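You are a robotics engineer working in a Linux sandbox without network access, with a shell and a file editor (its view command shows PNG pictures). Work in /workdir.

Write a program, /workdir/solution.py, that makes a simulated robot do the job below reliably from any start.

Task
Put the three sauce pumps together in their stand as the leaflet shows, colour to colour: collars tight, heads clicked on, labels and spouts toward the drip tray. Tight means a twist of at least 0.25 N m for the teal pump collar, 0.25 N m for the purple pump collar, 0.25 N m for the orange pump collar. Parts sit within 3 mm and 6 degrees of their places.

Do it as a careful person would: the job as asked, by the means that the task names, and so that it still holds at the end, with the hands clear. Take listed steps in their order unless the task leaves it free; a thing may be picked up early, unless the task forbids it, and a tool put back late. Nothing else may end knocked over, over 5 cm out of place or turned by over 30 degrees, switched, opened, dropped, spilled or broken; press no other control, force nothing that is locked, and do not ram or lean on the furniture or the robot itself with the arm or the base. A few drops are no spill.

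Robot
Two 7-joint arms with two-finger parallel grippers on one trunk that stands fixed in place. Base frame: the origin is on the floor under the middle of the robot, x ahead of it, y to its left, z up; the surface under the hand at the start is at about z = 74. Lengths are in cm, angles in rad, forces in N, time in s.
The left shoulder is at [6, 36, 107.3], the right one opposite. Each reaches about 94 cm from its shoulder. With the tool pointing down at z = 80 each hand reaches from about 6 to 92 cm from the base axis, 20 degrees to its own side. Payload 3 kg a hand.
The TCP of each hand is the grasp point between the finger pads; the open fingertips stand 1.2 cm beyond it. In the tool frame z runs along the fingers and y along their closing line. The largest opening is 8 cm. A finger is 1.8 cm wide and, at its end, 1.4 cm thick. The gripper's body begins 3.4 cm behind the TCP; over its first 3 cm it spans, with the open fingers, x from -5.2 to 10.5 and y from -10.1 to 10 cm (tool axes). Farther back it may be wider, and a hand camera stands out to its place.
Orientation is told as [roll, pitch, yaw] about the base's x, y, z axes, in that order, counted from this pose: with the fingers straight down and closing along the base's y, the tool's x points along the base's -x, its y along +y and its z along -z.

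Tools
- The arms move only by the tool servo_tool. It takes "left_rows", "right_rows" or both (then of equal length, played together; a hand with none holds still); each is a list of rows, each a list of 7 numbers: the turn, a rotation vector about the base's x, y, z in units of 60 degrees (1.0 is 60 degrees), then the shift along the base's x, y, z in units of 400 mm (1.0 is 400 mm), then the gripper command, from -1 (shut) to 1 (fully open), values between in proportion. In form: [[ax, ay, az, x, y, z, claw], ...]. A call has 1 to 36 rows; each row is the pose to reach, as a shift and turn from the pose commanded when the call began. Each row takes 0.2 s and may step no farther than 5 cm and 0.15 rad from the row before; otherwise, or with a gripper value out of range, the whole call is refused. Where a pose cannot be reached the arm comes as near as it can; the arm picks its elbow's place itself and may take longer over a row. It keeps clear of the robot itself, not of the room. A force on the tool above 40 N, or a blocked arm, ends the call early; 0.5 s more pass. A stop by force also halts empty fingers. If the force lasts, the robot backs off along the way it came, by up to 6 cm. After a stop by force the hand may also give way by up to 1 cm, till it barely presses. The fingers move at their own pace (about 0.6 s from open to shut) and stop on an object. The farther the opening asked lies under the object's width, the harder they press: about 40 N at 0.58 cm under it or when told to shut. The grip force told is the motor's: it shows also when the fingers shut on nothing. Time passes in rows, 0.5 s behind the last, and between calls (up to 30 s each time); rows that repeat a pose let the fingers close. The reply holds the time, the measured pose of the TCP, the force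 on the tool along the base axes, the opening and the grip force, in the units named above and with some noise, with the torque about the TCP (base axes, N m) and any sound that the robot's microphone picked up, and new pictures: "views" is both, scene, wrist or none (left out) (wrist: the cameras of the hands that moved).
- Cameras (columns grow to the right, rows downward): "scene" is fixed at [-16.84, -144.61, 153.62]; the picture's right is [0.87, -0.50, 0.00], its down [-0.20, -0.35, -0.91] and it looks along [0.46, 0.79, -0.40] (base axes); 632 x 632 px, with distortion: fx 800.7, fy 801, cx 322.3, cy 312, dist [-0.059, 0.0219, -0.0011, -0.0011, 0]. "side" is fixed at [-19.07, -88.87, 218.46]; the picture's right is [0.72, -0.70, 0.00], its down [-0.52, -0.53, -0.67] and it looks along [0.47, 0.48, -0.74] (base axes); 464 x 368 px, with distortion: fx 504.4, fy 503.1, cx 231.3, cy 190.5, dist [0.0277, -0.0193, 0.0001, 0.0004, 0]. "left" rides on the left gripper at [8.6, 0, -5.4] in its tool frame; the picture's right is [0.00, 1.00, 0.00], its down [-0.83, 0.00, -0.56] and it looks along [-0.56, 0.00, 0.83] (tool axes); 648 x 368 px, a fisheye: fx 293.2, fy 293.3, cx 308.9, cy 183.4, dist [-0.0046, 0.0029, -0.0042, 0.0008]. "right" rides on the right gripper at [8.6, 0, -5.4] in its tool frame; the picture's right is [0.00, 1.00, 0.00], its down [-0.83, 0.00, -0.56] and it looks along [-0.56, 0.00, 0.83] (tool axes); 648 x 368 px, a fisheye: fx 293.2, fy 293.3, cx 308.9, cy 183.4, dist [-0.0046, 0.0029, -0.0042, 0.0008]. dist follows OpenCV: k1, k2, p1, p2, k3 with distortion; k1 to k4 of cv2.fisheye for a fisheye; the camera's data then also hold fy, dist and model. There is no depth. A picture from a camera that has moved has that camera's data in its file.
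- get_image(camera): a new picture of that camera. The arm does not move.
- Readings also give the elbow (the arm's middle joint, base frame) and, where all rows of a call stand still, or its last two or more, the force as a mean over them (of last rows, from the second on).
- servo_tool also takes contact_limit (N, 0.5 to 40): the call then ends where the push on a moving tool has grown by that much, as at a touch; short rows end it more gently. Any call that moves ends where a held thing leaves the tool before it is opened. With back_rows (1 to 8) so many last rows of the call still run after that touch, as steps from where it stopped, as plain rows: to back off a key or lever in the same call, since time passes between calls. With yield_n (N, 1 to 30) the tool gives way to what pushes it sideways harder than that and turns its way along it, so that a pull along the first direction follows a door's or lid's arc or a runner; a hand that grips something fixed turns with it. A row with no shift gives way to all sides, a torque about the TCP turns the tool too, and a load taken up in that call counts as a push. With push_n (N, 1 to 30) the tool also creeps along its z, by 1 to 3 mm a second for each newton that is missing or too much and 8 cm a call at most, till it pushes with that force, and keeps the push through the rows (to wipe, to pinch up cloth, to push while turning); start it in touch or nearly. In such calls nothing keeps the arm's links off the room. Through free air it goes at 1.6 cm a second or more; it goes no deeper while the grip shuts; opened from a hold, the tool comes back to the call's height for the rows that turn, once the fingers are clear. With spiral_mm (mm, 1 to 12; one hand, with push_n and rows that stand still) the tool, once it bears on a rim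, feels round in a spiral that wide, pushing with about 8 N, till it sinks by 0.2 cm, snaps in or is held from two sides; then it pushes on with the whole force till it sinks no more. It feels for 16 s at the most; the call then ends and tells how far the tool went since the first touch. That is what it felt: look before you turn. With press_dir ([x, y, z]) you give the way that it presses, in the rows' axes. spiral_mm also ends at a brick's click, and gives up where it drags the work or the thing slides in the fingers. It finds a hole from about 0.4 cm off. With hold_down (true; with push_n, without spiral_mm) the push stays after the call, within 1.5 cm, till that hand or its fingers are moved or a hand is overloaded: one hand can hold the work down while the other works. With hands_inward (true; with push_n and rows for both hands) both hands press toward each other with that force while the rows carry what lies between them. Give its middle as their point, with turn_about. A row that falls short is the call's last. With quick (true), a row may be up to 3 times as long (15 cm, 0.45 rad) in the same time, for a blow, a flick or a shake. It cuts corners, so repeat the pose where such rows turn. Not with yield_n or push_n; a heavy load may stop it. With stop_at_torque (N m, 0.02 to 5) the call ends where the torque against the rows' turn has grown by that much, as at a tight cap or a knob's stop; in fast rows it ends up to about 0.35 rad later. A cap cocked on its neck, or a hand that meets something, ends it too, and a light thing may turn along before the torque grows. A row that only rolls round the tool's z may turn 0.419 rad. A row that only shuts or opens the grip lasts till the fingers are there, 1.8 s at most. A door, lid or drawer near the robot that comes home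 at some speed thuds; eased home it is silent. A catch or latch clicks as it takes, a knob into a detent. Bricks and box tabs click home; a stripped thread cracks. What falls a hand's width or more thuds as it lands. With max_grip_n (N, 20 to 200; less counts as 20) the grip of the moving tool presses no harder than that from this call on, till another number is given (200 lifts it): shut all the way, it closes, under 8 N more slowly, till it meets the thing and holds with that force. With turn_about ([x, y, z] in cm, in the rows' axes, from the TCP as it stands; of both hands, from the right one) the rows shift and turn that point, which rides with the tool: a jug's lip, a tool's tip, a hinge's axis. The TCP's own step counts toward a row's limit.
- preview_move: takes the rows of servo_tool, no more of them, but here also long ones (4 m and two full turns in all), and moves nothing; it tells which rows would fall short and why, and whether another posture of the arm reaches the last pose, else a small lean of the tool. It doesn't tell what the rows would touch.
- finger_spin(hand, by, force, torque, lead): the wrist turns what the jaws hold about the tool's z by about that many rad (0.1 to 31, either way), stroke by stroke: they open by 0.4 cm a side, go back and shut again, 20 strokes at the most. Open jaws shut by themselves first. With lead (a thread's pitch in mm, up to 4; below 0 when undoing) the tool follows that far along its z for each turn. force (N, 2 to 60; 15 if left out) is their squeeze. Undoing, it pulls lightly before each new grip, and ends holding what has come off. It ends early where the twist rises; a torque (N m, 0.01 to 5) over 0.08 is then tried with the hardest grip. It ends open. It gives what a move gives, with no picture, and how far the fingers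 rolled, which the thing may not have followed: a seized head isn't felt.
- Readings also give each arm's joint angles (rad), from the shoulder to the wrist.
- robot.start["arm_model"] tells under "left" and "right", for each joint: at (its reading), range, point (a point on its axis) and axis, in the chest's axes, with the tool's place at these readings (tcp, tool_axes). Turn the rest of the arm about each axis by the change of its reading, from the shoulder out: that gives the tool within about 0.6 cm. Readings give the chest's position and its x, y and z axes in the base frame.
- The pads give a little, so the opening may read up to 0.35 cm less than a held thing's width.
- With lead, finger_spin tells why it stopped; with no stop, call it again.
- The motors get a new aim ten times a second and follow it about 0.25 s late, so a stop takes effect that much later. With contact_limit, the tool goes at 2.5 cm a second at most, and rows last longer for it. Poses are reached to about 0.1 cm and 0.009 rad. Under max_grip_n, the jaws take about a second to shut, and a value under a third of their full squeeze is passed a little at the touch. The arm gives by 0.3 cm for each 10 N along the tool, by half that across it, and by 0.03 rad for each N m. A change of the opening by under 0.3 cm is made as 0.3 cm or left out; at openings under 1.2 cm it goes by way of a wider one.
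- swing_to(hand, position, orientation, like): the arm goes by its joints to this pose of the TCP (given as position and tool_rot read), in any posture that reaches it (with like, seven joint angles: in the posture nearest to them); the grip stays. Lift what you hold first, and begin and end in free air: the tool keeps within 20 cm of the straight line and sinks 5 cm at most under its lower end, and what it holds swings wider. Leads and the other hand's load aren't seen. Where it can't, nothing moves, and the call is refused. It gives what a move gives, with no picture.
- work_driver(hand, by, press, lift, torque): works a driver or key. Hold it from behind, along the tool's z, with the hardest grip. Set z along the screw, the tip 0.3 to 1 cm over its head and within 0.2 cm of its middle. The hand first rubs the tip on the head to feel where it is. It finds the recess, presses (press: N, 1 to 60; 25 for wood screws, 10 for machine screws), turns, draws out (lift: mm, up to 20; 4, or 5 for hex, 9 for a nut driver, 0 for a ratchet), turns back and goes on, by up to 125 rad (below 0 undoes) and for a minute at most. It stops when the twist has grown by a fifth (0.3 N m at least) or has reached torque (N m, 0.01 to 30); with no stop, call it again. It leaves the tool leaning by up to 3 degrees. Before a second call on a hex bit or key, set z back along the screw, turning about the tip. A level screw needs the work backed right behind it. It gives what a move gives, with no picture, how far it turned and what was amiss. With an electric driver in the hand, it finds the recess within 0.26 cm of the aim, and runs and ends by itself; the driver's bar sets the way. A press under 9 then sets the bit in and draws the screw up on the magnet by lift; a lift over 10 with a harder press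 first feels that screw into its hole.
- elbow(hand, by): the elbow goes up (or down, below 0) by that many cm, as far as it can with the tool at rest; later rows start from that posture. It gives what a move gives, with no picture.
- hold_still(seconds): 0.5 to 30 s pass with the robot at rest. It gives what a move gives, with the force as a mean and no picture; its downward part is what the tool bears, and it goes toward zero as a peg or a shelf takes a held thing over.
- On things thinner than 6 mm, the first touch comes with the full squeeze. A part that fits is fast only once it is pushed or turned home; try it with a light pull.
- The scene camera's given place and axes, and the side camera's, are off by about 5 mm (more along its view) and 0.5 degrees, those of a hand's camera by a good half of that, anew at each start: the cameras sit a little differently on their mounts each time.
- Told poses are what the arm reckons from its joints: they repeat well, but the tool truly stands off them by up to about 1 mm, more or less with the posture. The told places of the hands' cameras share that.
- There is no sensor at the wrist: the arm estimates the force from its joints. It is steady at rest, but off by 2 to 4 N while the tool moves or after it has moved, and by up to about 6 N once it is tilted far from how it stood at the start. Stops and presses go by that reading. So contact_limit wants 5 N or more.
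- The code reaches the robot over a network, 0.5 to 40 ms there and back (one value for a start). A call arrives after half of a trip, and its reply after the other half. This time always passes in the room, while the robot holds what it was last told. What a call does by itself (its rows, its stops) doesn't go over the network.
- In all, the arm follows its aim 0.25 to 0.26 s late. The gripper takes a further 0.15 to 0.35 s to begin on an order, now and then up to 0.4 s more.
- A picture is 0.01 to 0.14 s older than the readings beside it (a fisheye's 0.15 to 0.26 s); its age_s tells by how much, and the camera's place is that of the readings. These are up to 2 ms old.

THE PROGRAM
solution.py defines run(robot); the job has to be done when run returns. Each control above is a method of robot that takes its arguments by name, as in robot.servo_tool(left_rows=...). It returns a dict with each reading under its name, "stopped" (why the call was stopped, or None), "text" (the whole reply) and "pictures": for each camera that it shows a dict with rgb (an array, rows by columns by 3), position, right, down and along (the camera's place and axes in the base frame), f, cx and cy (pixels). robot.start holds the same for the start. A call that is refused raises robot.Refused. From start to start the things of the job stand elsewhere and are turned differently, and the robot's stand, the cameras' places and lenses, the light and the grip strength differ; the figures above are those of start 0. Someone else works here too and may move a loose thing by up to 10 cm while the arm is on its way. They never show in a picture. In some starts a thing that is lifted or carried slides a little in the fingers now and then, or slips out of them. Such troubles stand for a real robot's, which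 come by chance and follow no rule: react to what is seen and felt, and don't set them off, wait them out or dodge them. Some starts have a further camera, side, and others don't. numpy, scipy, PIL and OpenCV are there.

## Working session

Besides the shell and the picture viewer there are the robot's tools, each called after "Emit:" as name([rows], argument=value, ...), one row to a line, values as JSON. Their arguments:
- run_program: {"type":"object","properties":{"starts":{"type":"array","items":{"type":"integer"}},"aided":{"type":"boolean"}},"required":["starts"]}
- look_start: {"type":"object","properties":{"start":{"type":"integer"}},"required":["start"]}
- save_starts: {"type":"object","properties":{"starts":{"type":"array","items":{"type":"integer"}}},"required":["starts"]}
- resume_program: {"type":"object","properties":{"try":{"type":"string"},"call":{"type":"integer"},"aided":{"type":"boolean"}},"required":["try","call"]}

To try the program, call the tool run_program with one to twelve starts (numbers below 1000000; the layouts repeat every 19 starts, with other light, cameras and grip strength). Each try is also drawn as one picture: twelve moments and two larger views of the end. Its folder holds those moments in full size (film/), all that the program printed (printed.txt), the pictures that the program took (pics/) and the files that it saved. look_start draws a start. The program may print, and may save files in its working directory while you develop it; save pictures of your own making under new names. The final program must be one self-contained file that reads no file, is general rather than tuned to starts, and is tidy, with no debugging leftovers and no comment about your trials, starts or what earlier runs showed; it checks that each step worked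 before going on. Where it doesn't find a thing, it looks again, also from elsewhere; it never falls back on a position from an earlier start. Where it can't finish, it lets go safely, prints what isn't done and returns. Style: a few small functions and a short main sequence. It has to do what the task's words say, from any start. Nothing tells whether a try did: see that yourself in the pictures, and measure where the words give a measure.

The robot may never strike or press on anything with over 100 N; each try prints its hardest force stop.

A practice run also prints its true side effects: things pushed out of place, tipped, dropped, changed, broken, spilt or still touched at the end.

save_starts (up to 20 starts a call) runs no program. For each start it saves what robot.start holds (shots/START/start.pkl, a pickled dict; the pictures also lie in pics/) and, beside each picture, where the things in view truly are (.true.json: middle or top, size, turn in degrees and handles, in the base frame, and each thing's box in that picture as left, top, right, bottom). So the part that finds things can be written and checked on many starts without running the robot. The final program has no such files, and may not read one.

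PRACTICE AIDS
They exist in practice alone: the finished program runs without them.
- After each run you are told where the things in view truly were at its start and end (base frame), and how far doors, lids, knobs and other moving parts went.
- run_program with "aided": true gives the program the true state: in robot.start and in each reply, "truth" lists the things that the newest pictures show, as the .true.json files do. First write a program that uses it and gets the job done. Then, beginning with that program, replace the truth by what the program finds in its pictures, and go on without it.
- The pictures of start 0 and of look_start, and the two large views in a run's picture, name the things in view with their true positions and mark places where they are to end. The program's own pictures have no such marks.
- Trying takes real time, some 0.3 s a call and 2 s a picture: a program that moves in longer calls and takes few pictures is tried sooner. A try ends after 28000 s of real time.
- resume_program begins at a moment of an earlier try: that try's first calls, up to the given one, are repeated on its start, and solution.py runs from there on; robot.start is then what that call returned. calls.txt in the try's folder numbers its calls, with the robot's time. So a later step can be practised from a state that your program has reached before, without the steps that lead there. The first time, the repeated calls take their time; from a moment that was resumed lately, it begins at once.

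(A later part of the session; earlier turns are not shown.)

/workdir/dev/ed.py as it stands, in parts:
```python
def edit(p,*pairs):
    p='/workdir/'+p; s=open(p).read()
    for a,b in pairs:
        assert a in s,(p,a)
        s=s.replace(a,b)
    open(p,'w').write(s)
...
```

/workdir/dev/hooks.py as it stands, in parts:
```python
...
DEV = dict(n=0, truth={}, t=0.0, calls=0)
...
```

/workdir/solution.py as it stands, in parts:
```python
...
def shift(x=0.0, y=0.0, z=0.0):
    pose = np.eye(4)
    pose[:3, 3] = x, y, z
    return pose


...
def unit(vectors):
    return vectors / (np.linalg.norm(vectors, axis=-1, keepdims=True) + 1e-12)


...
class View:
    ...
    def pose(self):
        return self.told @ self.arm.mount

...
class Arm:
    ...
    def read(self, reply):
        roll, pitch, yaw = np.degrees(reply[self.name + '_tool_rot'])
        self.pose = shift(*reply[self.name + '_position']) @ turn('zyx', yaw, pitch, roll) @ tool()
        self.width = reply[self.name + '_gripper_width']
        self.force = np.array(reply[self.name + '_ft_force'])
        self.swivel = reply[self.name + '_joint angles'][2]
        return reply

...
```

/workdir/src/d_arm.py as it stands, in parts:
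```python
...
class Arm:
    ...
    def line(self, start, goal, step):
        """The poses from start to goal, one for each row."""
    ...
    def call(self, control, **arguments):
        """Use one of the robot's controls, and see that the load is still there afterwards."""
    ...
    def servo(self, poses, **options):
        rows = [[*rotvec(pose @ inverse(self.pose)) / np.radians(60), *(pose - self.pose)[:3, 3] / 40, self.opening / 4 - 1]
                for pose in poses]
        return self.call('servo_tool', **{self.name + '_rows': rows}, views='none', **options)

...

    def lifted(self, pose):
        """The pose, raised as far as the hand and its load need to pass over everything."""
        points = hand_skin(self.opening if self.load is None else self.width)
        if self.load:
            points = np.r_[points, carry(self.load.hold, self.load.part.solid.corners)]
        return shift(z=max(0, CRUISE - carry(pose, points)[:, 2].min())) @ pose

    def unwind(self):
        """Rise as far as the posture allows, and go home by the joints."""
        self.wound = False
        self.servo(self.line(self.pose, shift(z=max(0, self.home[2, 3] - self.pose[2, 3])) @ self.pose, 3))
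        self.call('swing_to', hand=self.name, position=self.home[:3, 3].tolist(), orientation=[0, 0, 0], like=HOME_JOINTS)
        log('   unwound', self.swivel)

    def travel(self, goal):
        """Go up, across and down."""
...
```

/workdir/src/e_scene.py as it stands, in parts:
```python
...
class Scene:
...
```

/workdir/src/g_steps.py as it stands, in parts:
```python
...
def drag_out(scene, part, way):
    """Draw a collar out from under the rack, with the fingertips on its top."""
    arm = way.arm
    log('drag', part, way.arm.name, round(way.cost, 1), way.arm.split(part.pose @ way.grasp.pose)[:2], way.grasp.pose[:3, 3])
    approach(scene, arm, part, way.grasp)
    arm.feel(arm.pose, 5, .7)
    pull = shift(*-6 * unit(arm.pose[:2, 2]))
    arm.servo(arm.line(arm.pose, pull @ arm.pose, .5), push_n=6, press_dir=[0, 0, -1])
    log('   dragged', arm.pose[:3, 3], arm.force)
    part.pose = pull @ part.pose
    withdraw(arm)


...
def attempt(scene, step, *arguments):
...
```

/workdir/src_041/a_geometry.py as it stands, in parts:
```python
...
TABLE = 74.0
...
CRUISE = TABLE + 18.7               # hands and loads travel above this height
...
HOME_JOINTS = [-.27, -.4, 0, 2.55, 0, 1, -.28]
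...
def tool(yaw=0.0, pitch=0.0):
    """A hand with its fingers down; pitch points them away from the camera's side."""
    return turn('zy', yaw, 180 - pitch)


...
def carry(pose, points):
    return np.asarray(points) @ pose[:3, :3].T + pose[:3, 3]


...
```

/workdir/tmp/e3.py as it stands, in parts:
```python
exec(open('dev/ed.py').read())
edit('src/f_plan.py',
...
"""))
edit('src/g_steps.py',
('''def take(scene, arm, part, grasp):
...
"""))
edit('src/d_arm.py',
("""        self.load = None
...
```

```bash
cd /workdir && cut -c1-230 runs/043_start188/log.txt
```

```text
 599.2 c-1 v0       [right p=[ 67.74 -31.61  80.61] w=5.14 F=[ 0.2 -1.2 -1.4]] ['taken']
 599.2 c0 v0       [left p=[ 44.94  48.02 104.93] w=7.96 F=[ 1.7  0.1 -0.3]] ['taken']
 615.0 c8 v4 calibrated right [66.89  6.04 75.5 ] yaw -0.2 tilt 0.0 ERR [-0.11  0.04 -0.  ] yaw -0.2 truetilt 0 [ 0.25  0.09 -0.34 -0.21  0.16  0.03] 0.7120655881392092
 633.3 c18 v9 scan purple collar 0.8 [ 77.42 -32.48  76.2 ] yaw -69.8 tilt 0.0 ERR [-0.08  0.02  0.  ] yaw 0.0 truetilt 0
 650.1 c28 v14 scan teal collar 0.96 [ 69.05 -22.55  76.2 ] yaw 0.8 tilt 0.0 ERR [-0.05  0.05  0.  ] yaw 0.0 truetilt 0
 652.2 c29 v14       [right p=[ 75.24 -21.9   95.74] w=7.96 F=[-1.7  0.4 -1.3]] ['right hand out of reach, approached as far as the arm can: row 1']
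 652.2 c29 v14    elbow 0.284 [-0.017, 0.658, 0.284, 1.421, -0.178, 1.154, -2.951]
 668.8 c39 v19 scan orange head 0.92 [ 58.89 -31.75  76.5 ] yaw -0.3 tilt 0.0 ERR [-0.01  0.05 -0.  ] yaw -0.3 truetilt 0
 686.3 c49 v24 scan purple head 0.96 [ 58.89 -23.96  76.5 ] yaw -0.2 tilt 0.0 ERR [-0.01  0.04  0.  ] yaw -0.2 truetilt 0
 703.6 c59 v29 scan teal head 0.96 [ 58.88 -16.16  76.5 ] yaw -0.2 tilt 0.0 ERR [-0.02  0.04  0.  ] yaw -0.2 truetilt 0
 703.6 c59 v29 drag purple collar right 26.1 (array([-0.16, -0.95,  0.  ]), np.float64(170.19042360985543)) [-0.23 -0.39  3.58]
 720.8 c62 v30    confirm [0.7  0.75] 0.06
 720.8 c62 v30    refit [ 77.36 -32.49  76.32] yaw -69.8 tilt 4.4 ERR [-0.14  0.01  0.12] yaw 0.0 truetilt 0
 722.3 c64 v31    confirm [0.82 0.88] 0.05
 722.3 c64 v31    refit [ 77.36 -32.52  76.35] yaw -69.8 tilt 3.4 ERR [-0.14 -0.02  0.15] yaw 0.0 truetilt 0
 724.2 c66 v31    feel 0.04 [ 0.3 -2.6 -0.7]
 728.0 c67 v31    feel 0.02 [-0.3 -1.8  0.2]
 729.4 c68 v31    feel -0.26 [ 1.8 -2.2  0. ]
 732.3 c69 v31    dragged [ 70.97 -31.53  78.57] [ 3.1 -3.6  1.8]
 753.8 c81 v36 scan purple collar 0.93 [ 75.53 -32.2   76.2 ] yaw 28.7 tilt 0.0 ERR [-0.07  0.    0.  ] yaw 0.0 truetilt 0
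 753.8 c81 v36 seat purple collar right 12.6 (array([-0.49, -0.81,  0.  ]), np.float64(148.72056393567576)) (array([-0.  , -0.94,  0.  ]), np.float64(179.77925937412195))
 767.5 c84 v37    confirm [0.68 0.85] 0.12
 767.5 c84 v37    refit [ 75.53 -32.24  76.2 ] yaw 28.7 tilt 0.0 ERR [-0.07 -0.04  0.  ] yaw 0.0 truetilt 0
 769.0 c86 v38    confirm [0.7  0.85] 0.07
 769.0 c86 v38    refit [ 75.52 -32.27  76.2 ] yaw 28.7 tilt 0.0 ERR [-0.08 -0.07  0.  ] yaw 0.0 truetilt 0
 770.9 c88 v38    feel 0.04 [ 1.6 -0.4 -1.5]
 774.6 c89 v38    feel 0.04 [ 0.  -1.1  0.2]
 776.1 c90 v38    grip 3.85 [ 1.2 -1.5  0.1]
 782.4 c93 v39    in hand 0.69 0.69 0.11 [-0.    0.08 -0.05 -0.24  0.03  0.01] was [69.95  6.03 92.37] yaw 59.5 tilt 0.3 ERR [-0.05  0.03 -0.03] yaw 0.0 truetilt 0 now [69.91  5.94 92.4 ] yaw 59.3 tilt 0.4 ERR [-0.09 -0.06  0.  ] 
 782.4 c93 v39    stand 0.36 [66.96  5.97 75.5 ] yaw -0.2 tilt 0.0 ERR [-0.04 -0.03  0.  ] yaw -0.2 truetilt 0
 782.4 c93 v39    under 0.5 [69.93  5.95 83.4 ] yaw -0.2 tilt 0.0 ERR [-0.07 -0.05 -0.  ] yaw 0.0 truetilt 0
 788.5 c95 v39    feel 0.02 [ 1.3 -2.2 -2.3]
 791.5 c98 v40    let go 0.88 [-0.   -0.03 -0.    0.02 -0.11 -0.3 ] [69.99  5.9  86.11] yaw 59.5 tilt 0.2 ERR [-0.01 -0.1   0.01] yaw 0.0 truetilt 0
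 791.5 c98 v40 seat purple collar left 2.1 (array([ 0., -0.,  0.]), np.float64(-45.49447464023734)) (array([ 0., -0.,  0.]), np.float64(-45.49447464023734))
 805.9 c102 v41    confirm [0.24 0.84] 0.58
 805.9 c102 v41    refit [69.99  5.9  86.11] yaw 59.5 tilt 0.3 ERR [-0.01 -0.1   0.01] yaw 0.0 truetilt 0
 807.3 c104 v42    confirm [0.11 0.83] 0.54
 807.3 c104 v42    refit [70.01  5.92 86.09] yaw 59.5 tilt 0.6 ERR [ 0.01 -0.08 -0.01] yaw 0.0 truetilt 0
 810.4 c106 v42    feel 0.0 [ 2.4 -0.5  3.1]
 812.0 c107 v42    grip 3.89 [2.8 1.6 1.9]
 814.3 c109 v42    feel 0.0 [2.5 0.8 1.4]
 891.0 c110 v42       [left p=[70.08  6.08 86.88] w=5.99 F=[-0.2  0.8 -2.3]] ['fingers rolled: 16.266', 'strokes: 8', 'stopped: the twist at the wrist rose to the torque asked for']
 891.0 c110 v42    spin the twist at the wrist rose to the torque asked for [70.08  6.08 86.88] 0.08
 903.3 c122 v42    twist [0.   0.11 0.39 0.75 0.74 0.76 0.72 0.83 0.83 0.88 0.77] 45.4
 907.1 c126 v43    let go 0.82 [-0.07  0.58 -0.01 -0.32  0.   -0.79] [70.03  6.59 85.39] yaw -0.8 tilt 0.3 ERR [-0.07  0.59 -0.01] yaw 0.0 truetilt 0
 907.1 c126 v43 seat purple collar left 3.9 (array([-0.01,  0.  ,  0.  ]), np.float64(-45.798604203050104)) (array([-0.01,  0.  ,  0.  ]), np.float64(-45.798604203050104))
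 910.9 c128 v44    confirm [0.07 0.81] 0.53
 910.9 c128 v44    refit [70.03  6.61 85.41] yaw -0.8 tilt 0.3 ERR [-0.07  0.61  0.01] yaw 0.0 truetilt 0
 912.3 c130 v45    confirm [0.07 0.85] 0.53
 912.3 c130 v45    refit [70.03  6.62 85.43] yaw -0.8 tilt 0.3 ERR [-0.07  0.62  0.03] yaw 0.0 truetilt 0
 915.5 c132 v45    feel -0.01 [0.7 0.1 0.7]
 917.2 c133 v45    grip 3.85 [1.1 0.3 1.4]
 919.5 c135 v45    feel 0.02 [ 0.3  3.8 -0.3]
 932.1 c136 v45       [left p=[70.1   6.05 86.85] w=5.96 F=[ 2.4  0.8 -0.5]] ['fingers rolled: 0.14', 'strokes: 2', 'stopped: the twist at the wrist rose to the torque asked for']
 932.1 c136 v45    spin the twist at the wrist rose to the torque asked for [70.1   6.05 86.85] 0.02
 948.1 c152 v45    twist [ 0.   -0.01  0.55  0.73  0.66  0.56  0.62  0.48  0.55  0.39  0.51  0.71  0.7   0.91  0.78] 42.4
 951.9 c156 v46    let go 0.83 [-0.27  0.47 -0.03 -0.29 -0.25 -0.25] [69.82  6.47 85.37] yaw -0.2 tilt 0.4 ERR [-0.28  0.47 -0.03] yaw 0.0 truetilt 0
 951.9 c156 v46 seat purple collar left 4.1 (array([-0.01, -0.  ,  0.  ]), np.float64(-45.246496761072194)) (array([-0.01, -0.  ,  0.  ]), np.float64(-45.246496761072194))
 955.0 c158 v47    confirm [0.2  0.81] 0.25
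 955.0 c158 v47    refit [69.8   6.47 85.37] yaw -0.2 tilt 0.4 ERR [-0.3   0.47 -0.03] yaw 0.0 truetilt 0
 956.4 c160 v48    confirm [0.2  0.81] 0.24
 956.4 c160 v48    refit [69.64  6.31 85.39] yaw -0.2 tilt 0.4 ERR [-0.46  0.31 -0.01] yaw 0.0 truetilt 0
 959.5 c162 v48    feel -0.03 [ 0.1 -1.4  1.5]
 961.1 c163 v48    grip 3.85 [1.4 0.8 0.5]
 963.4 c165 v48    feel 0.04 [-0.8  1.9 -0.4]
 976.0 c166 v48       [left p=[70.05  6.11 86.96] w=5.92 F=[ 0.7  0.7 -2.4]] ['fingers rolled: 0.035', 'strokes: 2', 'stopped: the twist at the wrist rose to the torque asked for']
 976.0 c166 v48    spin the twist at the wrist rose to the torque asked for [70.05  6.11 86.96] 0.18
 987.8 c178 v48    twist [0.   0.09 0.25 0.79 0.83 0.9  0.82 0.83 0.86 0.87 0.85] 44.9
 991.4 c182 v49    let go 0.83 [-0.39  0.4  -0.04 -0.18 -0.42  0.54] [69.71  6.4  85.36] yaw 0.5 tilt 0.5 ERR [-0.39  0.4  -0.04] yaw 0.0 truetilt 0
 991.4 c182 v49 seat purple collar left 4.2 (array([-0.  , -0.01,  0.  ]), np.float64(-44.45492437205043)) (array([-0.  , -0.01,  0.  ]), np.float64(-44.45492437205043))
 994.0 c184 v50    confirm [0.54 0.83] 0.13
 994.0 c184 v50    refit [69.67  6.38 85.34] yaw 0.5 tilt 0.4 ERR [-0.43  0.38 -0.06] yaw 0.0 truetilt 0
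 995.4 c186 v51    confirm [0.46 0.8 ] 0.12
 995.4 c186 v51    refit [69.65  6.32 85.35] yaw 0.5 tilt 0.3 ERR [-0.45  0.32 -0.05] yaw 0.0 truetilt 0
 998.6 c188 v51    feel -0.1 [2.1 0.2 1.8]
1000.2 c189 v51    grip 3.89 [ 2.2  0.  -0.5]
1002.5 c191 v51    feel 0.01 [ 1.   1.1 -0.1]
1015.2 c192 v51       [left p=[70.11  5.96 86.82] w=5.92 F=[ 1.6  0.7 -0.5]] ['fingers rolled: 0.035', 'strokes: 2', 'stopped: the twist at the wrist rose to the torque asked for']
1015.2 c192 v51    spin the twist at the wrist rose to the torque asked for [70.11  5.96 86.82] 0.1
1026.6 c203 v51    twist [0.   0.09 0.63 0.83 0.84 0.77 0.77 0.75 0.75 0.74] 44.5
1030.4 c207 v52    let go 0.84 [-0.37  0.46 -0.04 -0.23 -0.36  0.05] [69.73  6.47 85.36] yaw 0.1 tilt 0.4 ERR [-0.37  0.37 -0.04] yaw 0.0 truetilt 0
1030.4 c207 v52 seat purple collar left 4.2 (array([-0.  , -0.01,  0.  ]), np.float64(-44.94707910932529)) (array([-0.  , -0.01,  0.  ]), np.float64(-44.94707910932529))
1033.0 c209 v53    confirm [0.58 0.81] 0.13
1033.0 c209 v53    refit [69.7   6.44 85.35] yaw 0.1 tilt 0.4 ERR [-0.4   0.34 -0.05] yaw 0.0 truetilt 0
1034.4 c211 v54    confirm [0.41 0.83] 0.13
1034.4 c211 v54    refit [69.68  6.36 85.36] yaw 0.1 tilt 0.4 ERR [-0.42  0.26 -0.04] yaw 0.0 truetilt 0
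1037.5 c213 v54    feel -0.04 [0.  1.9 0.6]
1039.2 c214 v54    grip 3.89 [ 0.8  1.9 -0.1]
1041.5 c216 v54    feel 0.03 [0.9 1.4 0.2]
1054.2 c217 v54       [left p=[70.16  6.   86.94] w=5.92 F=[0.  0.2 1.2]] ['fingers rolled: 0.035', 'strokes: 2', 'stopped: the twist at the wrist rose to the torque asked for']
1054.2 c217 v54    spin the twist at the wrist rose to the torque asked for [70.16  6.   86.94] 0.15
1066.3 c229 v54    twist [0.   0.07 0.43 0.89 0.87 0.9  0.82 0.83 0.8  0.81 0.82] 44.7
1070.1 c233 v55    let go 0.83 [-0.35  0.43 -0.04 -0.21 -0.38  0.24] [69.75  6.44 85.36] yaw 0.2 tilt 0.4 ERR [-0.35  0.44 -0.04] yaw 0.0 truetilt 0
1070.1 c233 v55 seat purple collar left 4.1 (array([-0.  , -0.01,  0.  ]), np.float64(-44.7547885839851)) (array([-0.  , -0.01,  0.  ]), np.float64(-44.7547885839851))
1072.7 c235 v56    confirm [0.37 0.8 ] 0.18
1072.7 c235 v56    refit [69.72  6.42 85.35] yaw 0.2 tilt 0.4 ERR [-0.38  0.42 -0.05] yaw 0.0 truetilt 0
1074.1 c237 v57    confirm [0.3  0.81] 0.19
1074.1 c237 v57    refit [69.64  6.29 85.35] yaw 0.2 tilt 0.3 ERR [-0.46  0.29 -0.05] yaw 0.0 truetilt 0
1077.2 c239 v57    feel -0.04 [1.3 0.5 2.7]
1078.9 c240 v57    grip 3.89 [1.7 0.4 1.9]
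1081.2 c242 v57    feel 0.02 [ 0.4  0.7 -0.7]
1093.9 c243 v57       [left p=[70.12  6.06 86.91] w=6.03 F=[ 2.1  0.6 -0.8]] ['fingers rolled: 0.052', 'strokes: 2', 'stopped: the twist at the wrist rose to the torque asked for']
1093.9 c243 v57    spin the twist at the wrist rose to the torque asked for [70.12  6.06 86.91] 0.15
1105.1 c254 v57    twist [0.   0.01 0.56 0.77 0.77 0.76 0.72 0.71 0.72 0.81] 44.8
1108.9 c258 v58    let go 0.83 [-0.38  0.41 -0.04 -0.27 -0.34  0.35] [69.71  6.42 85.36] yaw 0.4 tilt 0.4 ERR [-0.39  0.42 -0.04] yaw 0.0 truetilt 0
1108.9 c258 v58 seat purple collar left 4.1 (array([-0.  , -0.01,  0.  ]), np.float64(-44.643732364191635)) (array([-0.  , -0.01,  0.  ]), np.float64(-44.643732364191635))
1111.6 c260 v59    confirm [0.52 0.81] 0.14
1111.6 c260 v59    refit [69.68  6.39 85.35] yaw 0.4 tilt 0.4 ERR [-0.42  0.39 -0.05] yaw 0.0 truetilt 0
1113.0 c262 v60    confirm [0.4  0.82] 0.14
1113.0 c262 v60    refit [69.66  6.3  85.35] yaw 0.4 tilt 0.2 ERR [-0.44  0.3  -0.05] yaw 0.0 truetilt 0
1116.1 c264 v60    feel 0.04 [1.9 0.9 2.2]
1117.8 c265 v60    grip 3.89 [2.3 1.  1.9]
1120.0 c267 v60    feel 0.0 [0.7 1.7 0.2]
1134.3 c268 v60       [left p=[70.11  6.04 86.88] w=6.03 F=[ 0.6  0.3 -1.5]] ['fingers rolled: 0.559', 'strokes: 2', 'stopped: the twist at the wrist rose to the torque asked for']
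1134.3 c268 v60    spin the twist at the wrist rose to the torque asked for [70.11  6.04 86.88] 0.03
1146.5 c280 v60    twist [0.   0.19 0.35 0.93 0.91 0.89 0.89 0.88 0.83 0.8  0.78] 45.0
1150.3 c284 v61    let go 0.82 [-0.14  0.53 -0.03 -0.33 -0.29 -0.95] [69.95  6.53 85.37] yaw -1.0 tilt 0.4 ERR [-0.15  0.53 -0.03] yaw 0.0 truetilt 0
1150.3 c284 v61 seat purple collar left 4.0 (array([-0.01, -0.  ,  0.  ]), np.float64(-45.95718859422128)) (array([-0.01, -0.  ,  0.  ]), np.float64(-45.95718859422128))
1153.7 c286 v62    confirm [0.12 0.82] 0.39
1153.7 c286 v62    refit [69.95  6.55 85.39] yaw -1.0 tilt 0.5 ERR [-0.15  0.55 -0.01] yaw 0.0 truetilt 0
1155.1 c288 v63    confirm [0.09 0.84] 0.42
1155.1 c288 v63    refit [69.93  6.51 85.38] yaw -1.0 tilt 0.5 ERR [-0.17  0.51 -0.02] yaw 0.0 truetilt 0
1158.3 c290 v63    feel -0.03 [1.3 0.  0.5]
1159.9 c291 v63    grip 3.89 [ 0.8 -0.9  0.3]
1162.2 c293 v63    feel 0.0 [2.1 0.1 0.5]
1176.5 c294 v63       [left p=[70.14  6.03 86.8 ] w=6.03 F=[ 1.3  0.8 -0.8]] ['fingers rolled: 0.576', 'strokes: 2', 'stopped: the twist at the wrist rose to the torque asked for']
1176.5 c294 v63    spin the twist at the wrist rose to the torque asked for [70.14  6.03 86.8 ] 0.0
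1188.7 c306 v63    twist [0.   0.09 0.36 0.84 0.9  0.77 0.88 0.88 0.86 0.84 0.78] 45.1
1192.5 c310 v64    let go 0.82 [-0.15  0.54 -0.03 -0.32 -0.36  0.31] [69.95  6.54 85.37] yaw 0.3 tilt 0.5 ERR [-0.15  0.54 -0.03] yaw 0.0 truetilt 0
1192.5 c310 v64 seat purple collar left 4.1 (array([-0.01, -0.01,  0.  ]), np.float64(-44.69063964713676)) (array([-0.01, -0.01,  0.  ]), np.float64(-44.69063964713676))
1195.9 c312 v65    confirm [0.11 0.82] 0.38
1195.9 c312 v65    refit [69.94  6.56 85.38] yaw 0.3 tilt 0.5 ERR [-0.16  0.56 -0.02] yaw 0.0 truetilt 0
1197.4 c314 v66    confirm [0.09 0.83] 0.43
1197.4 c314 v66    refit [69.93  6.55 85.39] yaw 0.3 tilt 0.5 ERR [-0.17  0.55 -0.01] yaw 0.0 truetilt 0
1200.5 c316 v66    feel -0.03 [0.9 1.2 1.6]
1202.2 c317 v66    grip 3.89 [0.7 1.3 0.9]
1204.4 c319 v66    feel 0.02 [2.  2.4 0.3]
1217.2 c320 v66       [left p=[70.16  6.06 86.69] w=6.03 F=[-0.2  1.7  0.1]] ['fingers rolled: 0.192', 'strokes: 2', 'stopped: the twist at the wrist rose to the torque asked for']
1217.2 c320 v66    spin the twist at the wrist rose to the torque asked for [70.16  6.06 86.69] -0.11
1228.4 c331 v66    twist [0.   0.2  0.79 0.73 0.73 0.81 0.78 0.78 0.84 0.89] 44.9
1232.2 c335 v67    let go 0.83 [-0.31  0.4  -0.03 -0.25 -0.3  -0.15] [69.79  6.41 85.37] yaw -0.2 tilt 0.4 ERR [-0.31  0.41 -0.03] yaw 0.0 truetilt 0
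1232.2 c335 v67 seat purple collar left 4.1 (array([-0.  , -0.01,  0.  ]), np.float64(-45.15250220976226)) (array([-0.  , -0.01,  0.  ]), np.float64(-45.15250220976226))
1235.1 c337 v68    confirm [0.31 0.81] 0.2
1235.1 c337 v68    refit [69.75  6.39 85.36] yaw -0.2 tilt 0.3 ERR [-0.35  0.39 -0.04] yaw 0.0 truetilt 0
1236.5 c339 v69    confirm [0.28 0.81] 0.19
1236.5 c339 v69    refit [69.7   6.24 85.37] yaw -0.2 tilt 0.2 ERR [-0.4   0.24 -0.03] yaw 0.0 truetilt 0
1239.6 c341 v69    feel -0.07 [1.5 0.5 2. ]
1241.2 c342 v69    grip 3.89 [1.3 1.5 0.6]
1243.5 c344 v69    feel 0.05 [-1.3  0.8 -1.2]
1256.3 c345 v69       [left p=[70.09  5.96 86.87] w=6.03 F=[ 1.7 -0.2 -0.3]] ['fingers rolled: 0.192', 'strokes: 2', 'stopped: the twist at the wrist rose to the torque asked for']
1256.3 c345 v69    spin the twist at the wrist rose to the torque asked for [70.09  5.96 86.87] 0.11
1268.0 c357 v69    twist [0.   0.13 0.25 0.78 0.8  0.76 0.78 0.76 0.79 0.75 0.81] 45.7
1271.8 c361 v70    let go 0.84 [-0.34  0.44 -0.04 -0.29 -0.31  0.09] [69.76  6.45 85.36] yaw 0.1 tilt 0.4 ERR [-0.34  0.45 -0.04] yaw 0.0 truetilt 0
1271.8 c361 v70 seat purple collar left 4.2 (array([-0.01, -0.01,  0.  ]), np.float64(-44.90660192008387)) (array([-0.01, -0.01,  0.  ]), np.float64(-44.90660192008387))
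1274.6 c363 v71    confirm [0.36 0.81] 0.18
1274.6 c363 v71    refit [69.73  6.43 85.35] yaw 0.1 tilt 0.4 ERR [-0.37  0.43 -0.05] yaw 0.0 truetilt 0
1276.0 c365 v72    confirm [0.29 0.82] 0.17
1276.0 c365 v72    refit [69.65  6.31 85.35] yaw 0.1 tilt 0.4 ERR [-0.45  0.31 -0.05] yaw 0.0 truetilt 0
1279.1 c367 v72    feel -0.01 [2.5 1.  1.2]
1280.8 c368 v72    grip 3.92 [2.9 0.7 1.1]
1283.0 c370 v72    feel 0.03 [0.4 0.2 1.1]
1297.5 c371 v72       [left p=[70.06  6.07 86.77] w=6.03 F=[ 2.   1.  -0.1]] ['fingers rolled: 0.576', 'strokes: 2', 'stopped: the twist at the wrist rose to the torque asked for']
1297.5 c371 v72    spin the twist at the wrist rose to the torque asked for [70.06  6.07 86.77] -0.02
1308.2 c382 v72    twist [0.   0.08 0.85 0.91 0.83 0.91 0.89 0.91 0.76 0.82] 45.0
1311.8 c386 v73    let go 0.81 [-0.15  0.52 -0.02 -0.33 -0.3   0.29] [69.94  6.52 85.38] yaw 0.3 tilt 0.5 ERR [-0.16  0.52 -0.02] yaw 0.0 truetilt 0
1311.8 c386 v73 seat purple collar left 4.0 (array([-0.01, -0.01,  0.  ]), np.float64(-44.70765969303838)) (array([-0.01, -0.01,  0.  ]), np.float64(-44.70765969303838))
1315.4 c388 v74    confirm [0.11 0.83] 0.39
1315.4 c388 v74    refit [69.94  6.54 85.39] yaw 0.3 tilt 0.5 ERR [-0.16  0.54 -0.01] yaw 0.0 truetilt 0
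1316.8 c390 v75    confirm [0.07 0.83] 0.42
1316.8 c390 v75    refit [69.62  6.3  85.39] yaw 0.3 tilt 0.5 ERR [-0.48  0.3  -0.01] yaw 0.0 truetilt 0
1320.0 c392 v75    feel 0.03 [1.5 0.5 0.9]
1321.6 c393 v75    grip 3.92 [1.9 0.3 0.2]
1323.9 c395 v75    feel 0.02 [-0.2  2.5  0.2]
1337.1 c396 v75       [left p=[70.07  6.03 86.9 ] w=6.03 F=[ 0.3 -1.5  0.7]] ['fingers rolled: 0.035', 'strokes: 2', 'stopped: the twist at the wrist rose to the torque asked for']
1337.1 c396 v75    spin the twist at the wrist rose to the torque asked for [70.07  6.03 86.9 ] 0.09
1349.0 c408 v75    twist [0.   0.25 0.4  1.02 0.92 0.97 0.91 0.87 0.89 0.83 0.84] 44.8
1352.8 c412 v76    let go 0.83 [-0.35  0.43 -0.03 -0.29 -0.28 -0.37] [69.75  6.44 85.37] yaw -0.4 tilt 0.4 ERR [-0.35  0.44 -0.03] yaw 0.0 truetilt 0
1352.8 c412 v76 seat purple collar left 4.1 (array([-0.01, -0.  ,  0.  ]), np.float64(-45.36890727556185)) (array([-0.01, -0.  ,  0.  ]), np.float64(-45.36890727556185))
1355.9 c414 v77    confirm [0.29 0.8 ] 0.21
1355.9 c414 v77    refit [69.72  6.43 85.36] yaw -0.4 tilt 0.4 ERR [-0.38  0.43 -0.04] yaw 0.0 truetilt 0
1357.3 c416 v78    confirm [0.24 0.83] 0.21
1357.3 c416 v78    refit [69.59  6.29 85.36] yaw -0.4 tilt 0.4 ERR [-0.51  0.29 -0.04] yaw 0.0 truetilt 0
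1360.5 c418 v78    feel -0.03 [ 0.7 -0.4  0.9]
1362.1 c419 v78    grip 3.92 [ 0.8 -0.8  1.1]
1364.3 c421 v78    feel 0.02 [-0.7  2.  -0.3]
1377.5 c422 v78       [left p=[70.06  5.96 86.86] w=6.03 F=[ 1.4 -0.8 -1. ]] ['fingers rolled: 0.035', 'strokes: 2', 'stopped: the twist at the wrist rose to the torque asked for']
1377.5 c422 v78    spin the twist at the wrist rose to the torque asked for [70.06  5.96 86.86] 0.09
1388.9 c433 v78    twist [0.   0.23 0.96 0.89 0.95 0.95 0.83 0.66 0.92 0.92] 44.9
1392.7 c437 v79    let go 0.83 [-0.33  0.44 -0.02 -0.3  -0.23 -0.24] [69.76  6.44 85.38] yaw -0.2 tilt 0.4 ERR [-0.34  0.44 -0.02] yaw 0.0 truetilt 0
1392.7 c437 v79 seat purple collar left 4.0 (array([-0.01, -0.  ,  0.  ]), np.float64(-45.23673163772429)) (array([-0.01, -0.  ,  0.  ]), np.float64(-45.23673163772429))
1395.6 c439 v80    confirm [0.31 0.81] 0.2
1395.6 c439 v80    refit [69.73  6.43 85.37] yaw -0.2 tilt 0.3 ERR [-0.37  0.43 -0.03] yaw 0.0 truetilt 0
1397.0 c441 v81    confirm [0.25 0.81] 0.2
1397.0 c441 v81    refit [69.61  6.31 85.37] yaw -0.2 tilt 0.4 ERR [-0.49  0.31 -0.03] yaw 0.0 truetilt 0
1400.1 c443 v81    feel -0.02 [ 1.4 -0.3  1.7]
1401.8 c444 v81    grip 3.92 [0.8 0.2 0.6]
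1404.0 c446 v81    feel 0.02 [-1.2  0.6  0.4]
1417.4 c447 v81       [left p=[70.    6.02 86.87] w=6.03 F=[1.5 0.3 0.9]] ['fingers rolled: 0.297', 'strokes: 2', 'stopped: the twist at the wrist rose to the torque asked for']
1417.4 c447 v81    spin the twist at the wrist rose to the torque asked for [70.    6.02 86.87] 0.02
1430.8 c461 v81    twist [0.   0.04 0.55 0.76 0.72 0.62 0.7  0.65 0.59 0.56 0.34 0.33 0.72] 45.3
1434.7 c465 v82    let go 0.83 [-0.26  0.53 -0.04 -0.31 -0.24  0.58] [69.84  6.54 85.36] yaw 0.6 tilt 0.4 ERR [-0.16  0.54 -0.04] yaw 0.0 truetilt 0
1434.7 c465 v82 seat purple collar left 4.1 (array([-0.01, -0.  ,  0.  ]), np.float64(-44.42049952736252)) (array([-0.01, -0.  ,  0.  ]), np.float64(-44.42049952736252))
1437.9 c467 v83    confirm [0.13 0.8 ] 0.32
1437.9 c467 v83    refit [69.82  6.55 85.37] yaw 0.6 tilt 0.4 ERR [-0.18  0.55 -0.03] yaw 0.0 truetilt 0
1439.3 c469 v84    confirm [0.13 0.83] 0.35
1439.3 c469 v84    refit [69.57  6.33 85.39] yaw 0.6 tilt 0.4 ERR [-0.43  0.33 -0.01] yaw 0.0 truetilt 0
1442.4 c471 v84    feel -0.03 [ 1.  -0.4  1.2]
1443.9 c472 v84    grip 3.92 [ 1.2 -0.1  2.1]
1446.2 c474 v84    feel 0.04 [-1.   0.9 -1.4]
1459.5 c475 v84       [left p=[70.07  5.96 86.89] w=6.03 F=[1.3 1.4 0.4]] ['fingers rolled: 0.297', 'strokes: 2', 'stopped: the twist at the wrist rose to the torque asked for']
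1459.5 c475 v84    spin the twist at the wrist rose to the torque asked for [70.07  5.96 86.89] 0.1
1471.7 c487 v84    twist [0.   0.04 0.28 0.93 0.9  0.83 0.92 0.93 0.89 0.8  0.78] 45.3
1475.7 c491 v85    let go 0.83 [-0.34  0.44 -0.03 -0.33 -0.24 -0.39] [69.76  6.44 85.37] yaw -0.4 tilt 0.4 ERR [-0.34  0.44 -0.03] yaw 0.0 truetilt 0
1475.7 c491 v85 seat purple collar left 4.1 (array([-0.01, -0.  ,  0.  ]), np.float64(-45.39703255472314)) (array([-0.01, -0.  ,  0.  ]), np.float64(-45.39703255472314))
1478.5 c493 v86    confirm [0.3  0.83] 0.2
1478.5 c493 v86    refit [69.73  6.43 85.36] yaw -0.4 tilt 0.4 ERR [-0.37  0.43 -0.04] yaw 0.0 truetilt 0
1479.9 c495 v87    confirm [0.27 0.82] 0.18
1479.9 c495 v87    refit [69.62  6.31 85.36] yaw -0.4 tilt 0.4 ERR [-0.48  0.31 -0.04] yaw 0.0 truetilt 0
1483.1 c497 v87    feel -0.0 [-0.1  0.3  1.7]
1484.6 c498 v87    grip 3.92 [-0.2 -0.2  0.9]
1486.9 c500 v87    feel 0.01 [ 0.6  2.6 -1.4]
1500.8 c501 v87       [left p=[70.07  6.06 86.83] w=6.03 F=[ 0.3  0.1 -0.4]] ['fingers rolled: 0.035', 'strokes: 2', 'stopped: the twist at the wrist rose to the torque asked for']
1500.8 c501 v87    spin the twist at the wrist rose to the torque asked for [70.07  6.06 86.83] 0.04
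1518.5 c519 v87    twist [0.   0.14 0.24 0.86 0.8  0.77 0.77 0.79 0.68 0.53 0.44 0.5  0.34 0.26 0.26 0.61 0.79] 43.5
1522.3 c523 v88    let go 0.82 [-0.19  0.5  -0.04 -0.35 -0.3  -0.07] [69.9   6.51 85.36] yaw -0.1 tilt 0.5 ERR [-0.2   0.51 -0.04] yaw 0.0 truetilt 0
1522.3 c523 v88 seat purple collar left 4.1 (array([-0.01, -0.01,  0.  ]), np.float64(-45.06947674534766)) (array([-0.01, -0.01,  0.  ]), np.float64(-45.06947674534766))
1525.7 c525 v89    confirm [0.1  0.83] 0.36
1525.7 c525 v89    refit [69.89  6.53 85.37] yaw -0.1 tilt 0.5 ERR [-0.21  0.53 -0.03] yaw 0.0 truetilt 0
1527.1 c527 v90    confirm [0.12 0.82] 0.37
1527.1 c527 v90    refit [69.62  6.29 85.39] yaw -0.1 tilt 0.5 ERR [-0.48  0.29 -0.01] yaw 0.0 truetilt 0
1530.2 c529 v90    feel -0.03 [ 0.3 -0.7  0.8]
1531.8 c530 v90    grip 3.92 [2.5 0.2 0.7]
1534.1 c532 v90    feel 0.02 [ 0.3  1.6 -0.7]
1547.1 c533 v90       [left p=[70.11  6.01 86.81] w=6.07 F=[ 0.8  0.3 -0.1]] ['fingers rolled: 0.209', 'strokes: 2', 'stopped: the twist at the wrist rose to the torque asked for']
1547.1 c533 v90    spin the twist at the wrist rose to the torque asked for [70.11  6.01 86.81] 0.04
1559.3 c545 v90    twist [0.   0.01 0.14 0.84 0.82 0.83 0.76 0.83 0.83 0.84 0.66] 45.2
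1562.9 c549 v91    let go 0.83 [-0.27  0.44 -0.02 -0.26 -0.21 -0.66] [69.83  6.45 85.38] yaw -0.7 tilt 0.3 ERR [-0.27  0.45 -0.02] yaw 0.0 truetilt 0
```

```bash
cd /workdir && export OMP_NUM_THREADS=1 OPENBLAS_NUM_THREADS=1 && cat > tmp/e4.py <<'E'
exec(open('dev/ed.py').read())
edit('src/g_steps.py',
("pull = shift(*-6 * unit(arm.pose[:2, 2]))","pull = shift(*-4.5 * unit(arm.pose[:2, 2]))"),
("pull @ arm.pose, .5), push_n=6,","pull @ arm.pose, .3), push_n=7,"))
E
python tmp/e4.py; cp -r src src_044; cat final.py; python final.py; awk 'length>130' solution.py; wc -l solution.py; python -m pyflakes solution.py 2>&1 | head; grep -n "log(\|_note\|DEV\|err(" solution.py; ls dev tmp
```

```text
import glob,ast
text=''.join(open(f).read() for f in sorted(glob.glob('/workdir/src/[a-z]_*.py')))
lines=[l for l in text.split('\n') if not l.strip().startswith(('log(','_note('))]
out='\n'.join(lines); ast.parse(out)
assert 'err(' not in out and 'DEV' not in out
open('/workdir/solution.py','w').write(out); print(len(lines),'lines; longest',max(map(len,lines)))
1487 lines; longest 129
1486 solution.py
python3.13: No module named pyflakes
279:        red, green, blue = cv2.split(np.log(cv2.GaussianBlur(self.rgb.astype(np.float32), (0, 0), .8) + 5))
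290:            logs = np.log(cv2.GaussianBlur(self.rgb.astype(np.float32), (0, 0), .6) + 10)
dev:
ba.py
base.py
brief.sh
cases.py
drops.py
dropset.py
ed.py
ex1.py
ex2.py
ex3.py
ex4.py
ex5.py
ex6.py
ex7.py
ex8.py
ex9.py
falltest.py
geo.py
hooks.py
inhand.py
m1.py
m2.py
m3.py
meas.py
mkposes.py
moves.py
movetest.py
off.py
plantest.py
posture.py
racktest.py
racktest2.py
resume.py
st1.py
stress.py
t1.py
t10.py
t11.py
t12.py
t13.py
t2.py
t20.py
t21.py
t22.py
t23.py
t24.py
t25.py
t3.py
t4.py
t5.py
t6.py
t7.py
t8.py
t9.py
t_hook.py

tmp:
a.png
b.png
b152.py
brute.py
brute2.py
c.png
case_021_start100_tube.pkl
case_021_start110_collar.pkl
case_021_start110_tube.pkl
case_021_start113_tube.pkl
case_021_start95_collar.pkl
case_022_start104_tube.pkl
case_022_start105_tube.pkl
case_022_start107_collar.pkl
d.png
e1.py
e2.py
e3.py
e4.py
f1.txt
look19.py
mask.py
mountL.npy
mountR.npy
mv_a.txt
o1
o2
p0.txt
p1.txt
perch.py
pt_a.txt
pt_b.txt
sheet0a.png
sheet0b.png
sheet1a.png
sheet1b.png
sheet2a.png
sheet2b.png
src_015
state.py
t6.py
t7.py
t8.py
tight.py
u1.txt
u2.py
under.py
```

```bash
cd /workdir && export OMP_NUM_THREADS=1 OPENBLAS_NUM_THREADS=1 && grep -c "fell short" runs/0[34]*/log.txt runs/033*/printed.txt 2>/dev/null | grep -v ":0"; cat > tmp/e5.py <<'E'
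exec(open('dev/ed.py').read())
edit('src/d_arm.py',
("""        self.servo(self.line(self.pose, shift(z=max(0, self.home[2, 3] - self.pose[2, 3])) @ self.pose, 3))
        self.call('swing_to', hand=self.name, position=self.home[:3, 3].tolist(), orientation=[0, 0, 0], like=HOME_JOINTS)
""","""        self.servo(self.line(self.pose, self.lifted(self.pose, CRUISE + 10), 3))
        home = self.lifted(self.home, CRUISE + 10)[:3, 3].tolist()
        self.call('swing_to', hand=self.name, position=home, orientation=[0, 0, 0], like=HOME_JOINTS)
"""),
("def lifted(self, pose):","def lifted(self, pose, height=CRUISE):"),
("max(0, CRUISE - carry(pose, points)","max(0, height - carry(pose, points)"))
E
python tmp/e5.py; cat > tmp/unw.py <<'E'

def run(robot):
    scene = Scene(robot)
    arm = scene.right
    print(robot.start['right_joint angles'], arm.pose[:3, 3])
    attempt(scene, park)
    print(arm.wound, DEV['reply']['right_joint angles'], arm.pose[:3, 3])
    attempt(scene, park)
    print(arm.wound, DEV['reply']['right_joint angles'], arm.pose[:3, 3])
    scene.stand.pose = scene.leaflet.pose = shift(67, 6, TABLE)
    for arm in scene.arms:
        arm.travel(shift(66, 4, 95) @ tool(100 * -arm.side, -30))
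        arm.wound = True
        attempt(scene, park)
        print(arm.wound, DEV['reply'][arm.name + '_joint angles'], arm.pose[:3, 3])
E
./build.sh dev/hooks.py tmp/unw.py; sed -n 334,341p runs/042_start188/calls.txt; cat tmp/tight.py
```

```text
runs/042_start188/log.txt:6
1582 solution.py
334 735.1 s servo_tool
335 736.2 s servo_tool
336 739.0 s servo_tool
337 739.8 s elbow
338 742.5 s servo_tool
339 743.4 s servo_tool
340 744.7 s servo_tool
341 745.6 s servo_tool

def run(robot):
    _note(robot.start)
    scene = Scene(robot)
    scene.stand.pose = scene.leaflet.pose = shift(67, -4, TABLE)
    for arm in scene.arms:
        arm.opening = max(arm.width, 1); arm.stand = scene.stand.pose
    arm = scene.use(scene.right)
    scene.calibrate(arm)
    def rel(colour):
        arm.look(); T = DEV['truth']
        return f"rel {T[colour + ' pump collar']['yaw'] - T[colour + ' tasting bottle']['yaw']:.0f} b {T[colour + ' tasting bottle']['yaw']:.0f}"
    for colour, yaw in (('orange', 25), ('purple', 33), ('teal', 20)):
        goal = scene.seat(scene.part('collar', colour), arm.stand) @ pinch(1.0, yaw, 0)
        arm.opening = 5.9
        arm.travel(shift(z=6) @ goal); arm.move(goal, step=1)
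        a = rel(colour); f = pull_up(arm); arm.grip(5.2)
        print(colour, a, f, rel(colour), 'stand', DEV['truth']['pump stand']['yaw'])
        arm.grip(0); out = []
        for k in range(32):
            m = arm.servo([arm.pose @ turn('z', -1)] * 2)['right_moment'][2]
            out.append(f"{m:.2f}" + (f"[{rel(colour)[4:]}]" if k % 4 == 3 else ''))
        print('   undo', ' '.join(out))
        arm.grip(5.2)
        arm.move(shift(z=7) @ arm.pose)
```

Emit:
resume_program(try="042_start188", call=338)

```text
start 188: the program ran to its end; ended at 776 s after 16 calls; force stops 0; side effects: none; picture: runs/044_start188/film.png
truly, at the start (base frame, cm): teal tasting bottle middle [79.6, 42.0, 80.6], turned -123.0 degrees; teal pump tube middle [77.8, -31.8, 82.8], turned 90.0 degrees; purple tasting bottle middle [69.0, 31.5, 80.6], turned -142.0 degrees; purple pump tube middle [77.8, -16.2, 82.8], turned 90.0 degrees; orange tasting bottle middle [81.2, 32.8, 80.6], turned -114.0 degrees; orange pump tube middle [77.8, -24.0, 82.8], turned 90.0 degrees; steel drip tray middle [61.1, 39.1, 76.0], turned 82.0 degrees; teal pump collar middle [69.1, -22.6, 76.2], turned 44.0 degrees; teal pump head middle [58.9, -16.2, 76.5], turned -90.0 degrees; purple pump collar middle [67.8, -31.7, 76.2], turned 8.0 degrees; purple pump head middle [58.9, -24.0, 76.5], turned -90.0 degrees; orange pump collar middle [71.3, -13.5, 76.2], turned 87.0 degrees; orange pump head middle [58.9, -31.8, 76.5], turned -90.0 degrees; grey parts board middle [67.3, -24.0, 79.6], turned -90.0 degrees; pump stand middle [67.0, 6.0, 75.5], turned -90.0 degrees; grey bottle board middle [67.0, 36.4, 74.6], turned -93.0 degrees
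truly, at the end (base frame, cm): teal tasting bottle middle [70.2, 14.6, 80.4], turned -90.0 degrees; teal pump tube middle [70.2, 14.5, 83.4], turned 123.0 degrees; purple tasting bottle middle [70.1, 6.0, 80.4], turned -90.0 degrees; purple pump tube middle [70.0, 6.0, 83.4], turned 113.0 degrees; orange tasting bottle middle [70.1, -2.5, 80.4], turned -91.0 degrees; orange pump tube middle [70.0, -2.5, 83.4], turned 109.0 degrees; steel drip tray middle [63.4, 6.0, 75.8], turned 89.0 degrees; teal pump collar middle [69.5, -22.7, 76.2], turned 44.0 degrees; teal pump head middle [59.0, -16.4, 76.2], turned -90.0 degrees; purple pump collar middle [79.2, -33.0, 76.2], turned 39.0 degrees; purple pump head middle [59.3, -24.2, 76.5], turned -90.0 degrees; orange pump collar middle [70.1, -2.5, 85.4], turned 21.0 degrees; orange pump head middle [59.1, -32.0, 76.2], turned -90.0 degrees; grey bottle board middle [67.0, 36.4, 74.6], turned -93.0 degrees; grey parts board middle [67.7, -24.2, 79.6], turned -90.0 degrees
[0.705, 0.866, -0.812, 1.332, -2.838, -0.578, 0.38] [ 74.06 -30.14  95.07]
the right arm fell short
True [0.707, 0.721, -0.803, 1.497, -2.831, -0.579, 0.614] [ 70.28 -32.32  96.57]
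False [-0.271, -0.403, -0.028, 2.548, -0.012, 0.995, -0.29] [ 44.95 -48.02 105.01]
False [-0.25, -0.401, -0.044, 2.545, -0.03, 0.998, -0.279] [ 45.02 -48.   104.99]
False [-0.262, -0.4, -0.033, 2.545, -0.016, 0.993, -0.288] [ 45.08  48.   104.99]
```

```bash
cd /workdir && cut -c1-200 runs/044_start188/log.txt; grep -n "twist\|DONE.*collar" runs/041_start187/log.txt | cut -c1-260; grep "stand" runs/041_start187/log.txt | head -2 | cut -c1-200
```

```text
 742.5 c-1 v0       [right p=[ 74.06 -30.14  95.07] w=7.99 F=[ 0.3 -0.3 -0.6]] ['right hand out of reach, approached as far as the arm can: row 6 (row 6: joint 5, 6 at its end (1 is at the shoulder); 
 742.5 c0 v0       [left p=[ 44.97  47.99 104.95] w=7.96 F=[ 2.2  1.5 -2.3]] ['right hand out of reach, approached as far as the arm can: row 6 (row 6: joint 5, 6 at its end (1 is at the shoulder); sh
 743.9 c1 v0       [right p=[ 71.42 -31.58  96.07] w=7.99 F=[ 1.3  1.1 -1.2]] ['right hand out of reach, approached as far as the arm can: row 4 (row 4: joint 5, 6 at its end (1 is at the shoulder); s
 744.8 c2 v0       [right p=[ 70.28 -32.32  96.57] w=7.99 F=[ 0.9 -0.6 -1. ]] ['right hand out of reach, approached as far as the arm can: row 2 (row 2: joint 5, 6 at its end (1 is at the shoulder); s
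 744.8 c2 v0 TROUBLE the right arm fell short
 745.5 c3 v0       [right p=[ 70.27 -32.34  96.75] w=7.99 F=[1.8 0.4 0.3]] ['right hand out of reach, approached as far as the arm can: row 1 (row 1: joint 5, 6 at its end (1 is at the shoulder); shor
 750.1 c4 v0    unwound -0.026
 762.3 c9 v0    unwound -0.049
 775.0 c15 v0    unwound -0.033
147: 510.2 c217 v73       [right p=[70.08 -2.49 86.9 ] w=5.92 F=[-0.4 -0.9 -0.1]] ['fingers rolled: 16.965', 'strokes: 8', 'stopped: the twist at the wrist rose to the torque asked for']
148: 510.2 c217 v73    spin the twist at the wrist rose to the torque asked for [70.08 -2.49 86.9 ] 0.12
149: 552.8 c263 v73    twist [0.   0.18 0.26 0.54 0.37 0.36 0.27 0.24 0.19 0.24 0.16 0.16 0.37 0.55 0.51 0.52 0.45 0.4  0.29 0.25 0.2  0.13 0.16 0.09 0.07 0.21 0.43 0.55 0.39 0.42 0.47 0.5  0.41 0.35 0.3  0.32 0.28 0.18 0.21 0.41 0.49 0.48 0.4
152: 556.5 c267 v74 DONE orange collar [70.23 -2.52 85.39] yaw 0.8 tilt 0.1 ERR [ 0.13 -0.02 -0.01] yaw 0.0 truetilt 0
165: 657.9 c280 v77       [right p=[70.01  5.95 87.37] w=5.94 F=[-0.6 -0.2 -0.5]] ['fingers rolled: 17.209', 'strokes: 8', 'stopped: the twist at the wrist rose to the torque asked for']
166: 657.9 c280 v77    spin the twist at the wrist rose to the torque asked for [70.01  5.95 87.37] 0.57
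167: 702.6 c326 v77    twist [0.   0.09 0.32 0.48 0.49 0.49 0.42 0.34 0.34 0.32 0.3  0.23 0.25 0.23 0.19 0.31 0.34 0.39 0.46 0.51 0.47 0.38 0.3  0.27 0.25 0.25 0.19 0.08 0.06 0.2  0.36 0.47 0.55 0.48 0.44 0.47 0.46 0.49 0.38 0.4  0.26 0.17 0.29
170: 706.4 c330 v78 DONE purple collar [70.12  6.04 85.38] yaw -0.4 tilt 0.1 ERR [ 0.12  0.04 -0.02] yaw 0.0 truetilt 0
192: 827.7 c356 v84       [left p=[70.13 14.47 87.03] w=5.86 F=[-1.9 -3.7  1.5]] ['fingers rolled: 16.773', 'strokes: 8', 'stopped: the twist at the wrist rose to the torque asked for']
193: 827.7 c356 v84    spin the twist at the wrist rose to the torque asked for [70.13 14.47 87.03] 0.18
194: 870.3 c402 v84    twist [ 0.   -0.03  0.49  0.55  0.53  0.35  0.31  0.31  0.14  0.27  0.31  0.11  0.13  0.11  0.34  0.55  0.48  0.49  0.25  0.39  0.47  0.27  0.24  0.11  0.3   0.15  0.16  0.21  0.32  0.55  0.48  0.34  0.28  0.42  0.29  0.28
197: 874.0 c406 v85 DONE teal collar [70.15 14.4  85.4 ] yaw 0.3 tilt 0.1 ERR [ 0.05 -0.    0.  ] yaw 0.0 truetilt 0
   0.0 c2 v2 stand 0.67 [66.54  5.88 75.5 ] yaw 0.1 tilt 0.0 ERR [-0.46 -0.12 -0.  ] yaw 0.1 truetilt 0
 138.1 c69 v31    stand 0.79 [66.99  5.98 75.5 ] yaw 0.1 tilt 0.0 ERR [-0.01 -0.02  0.  ] yaw 0.1 truetilt 0
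```

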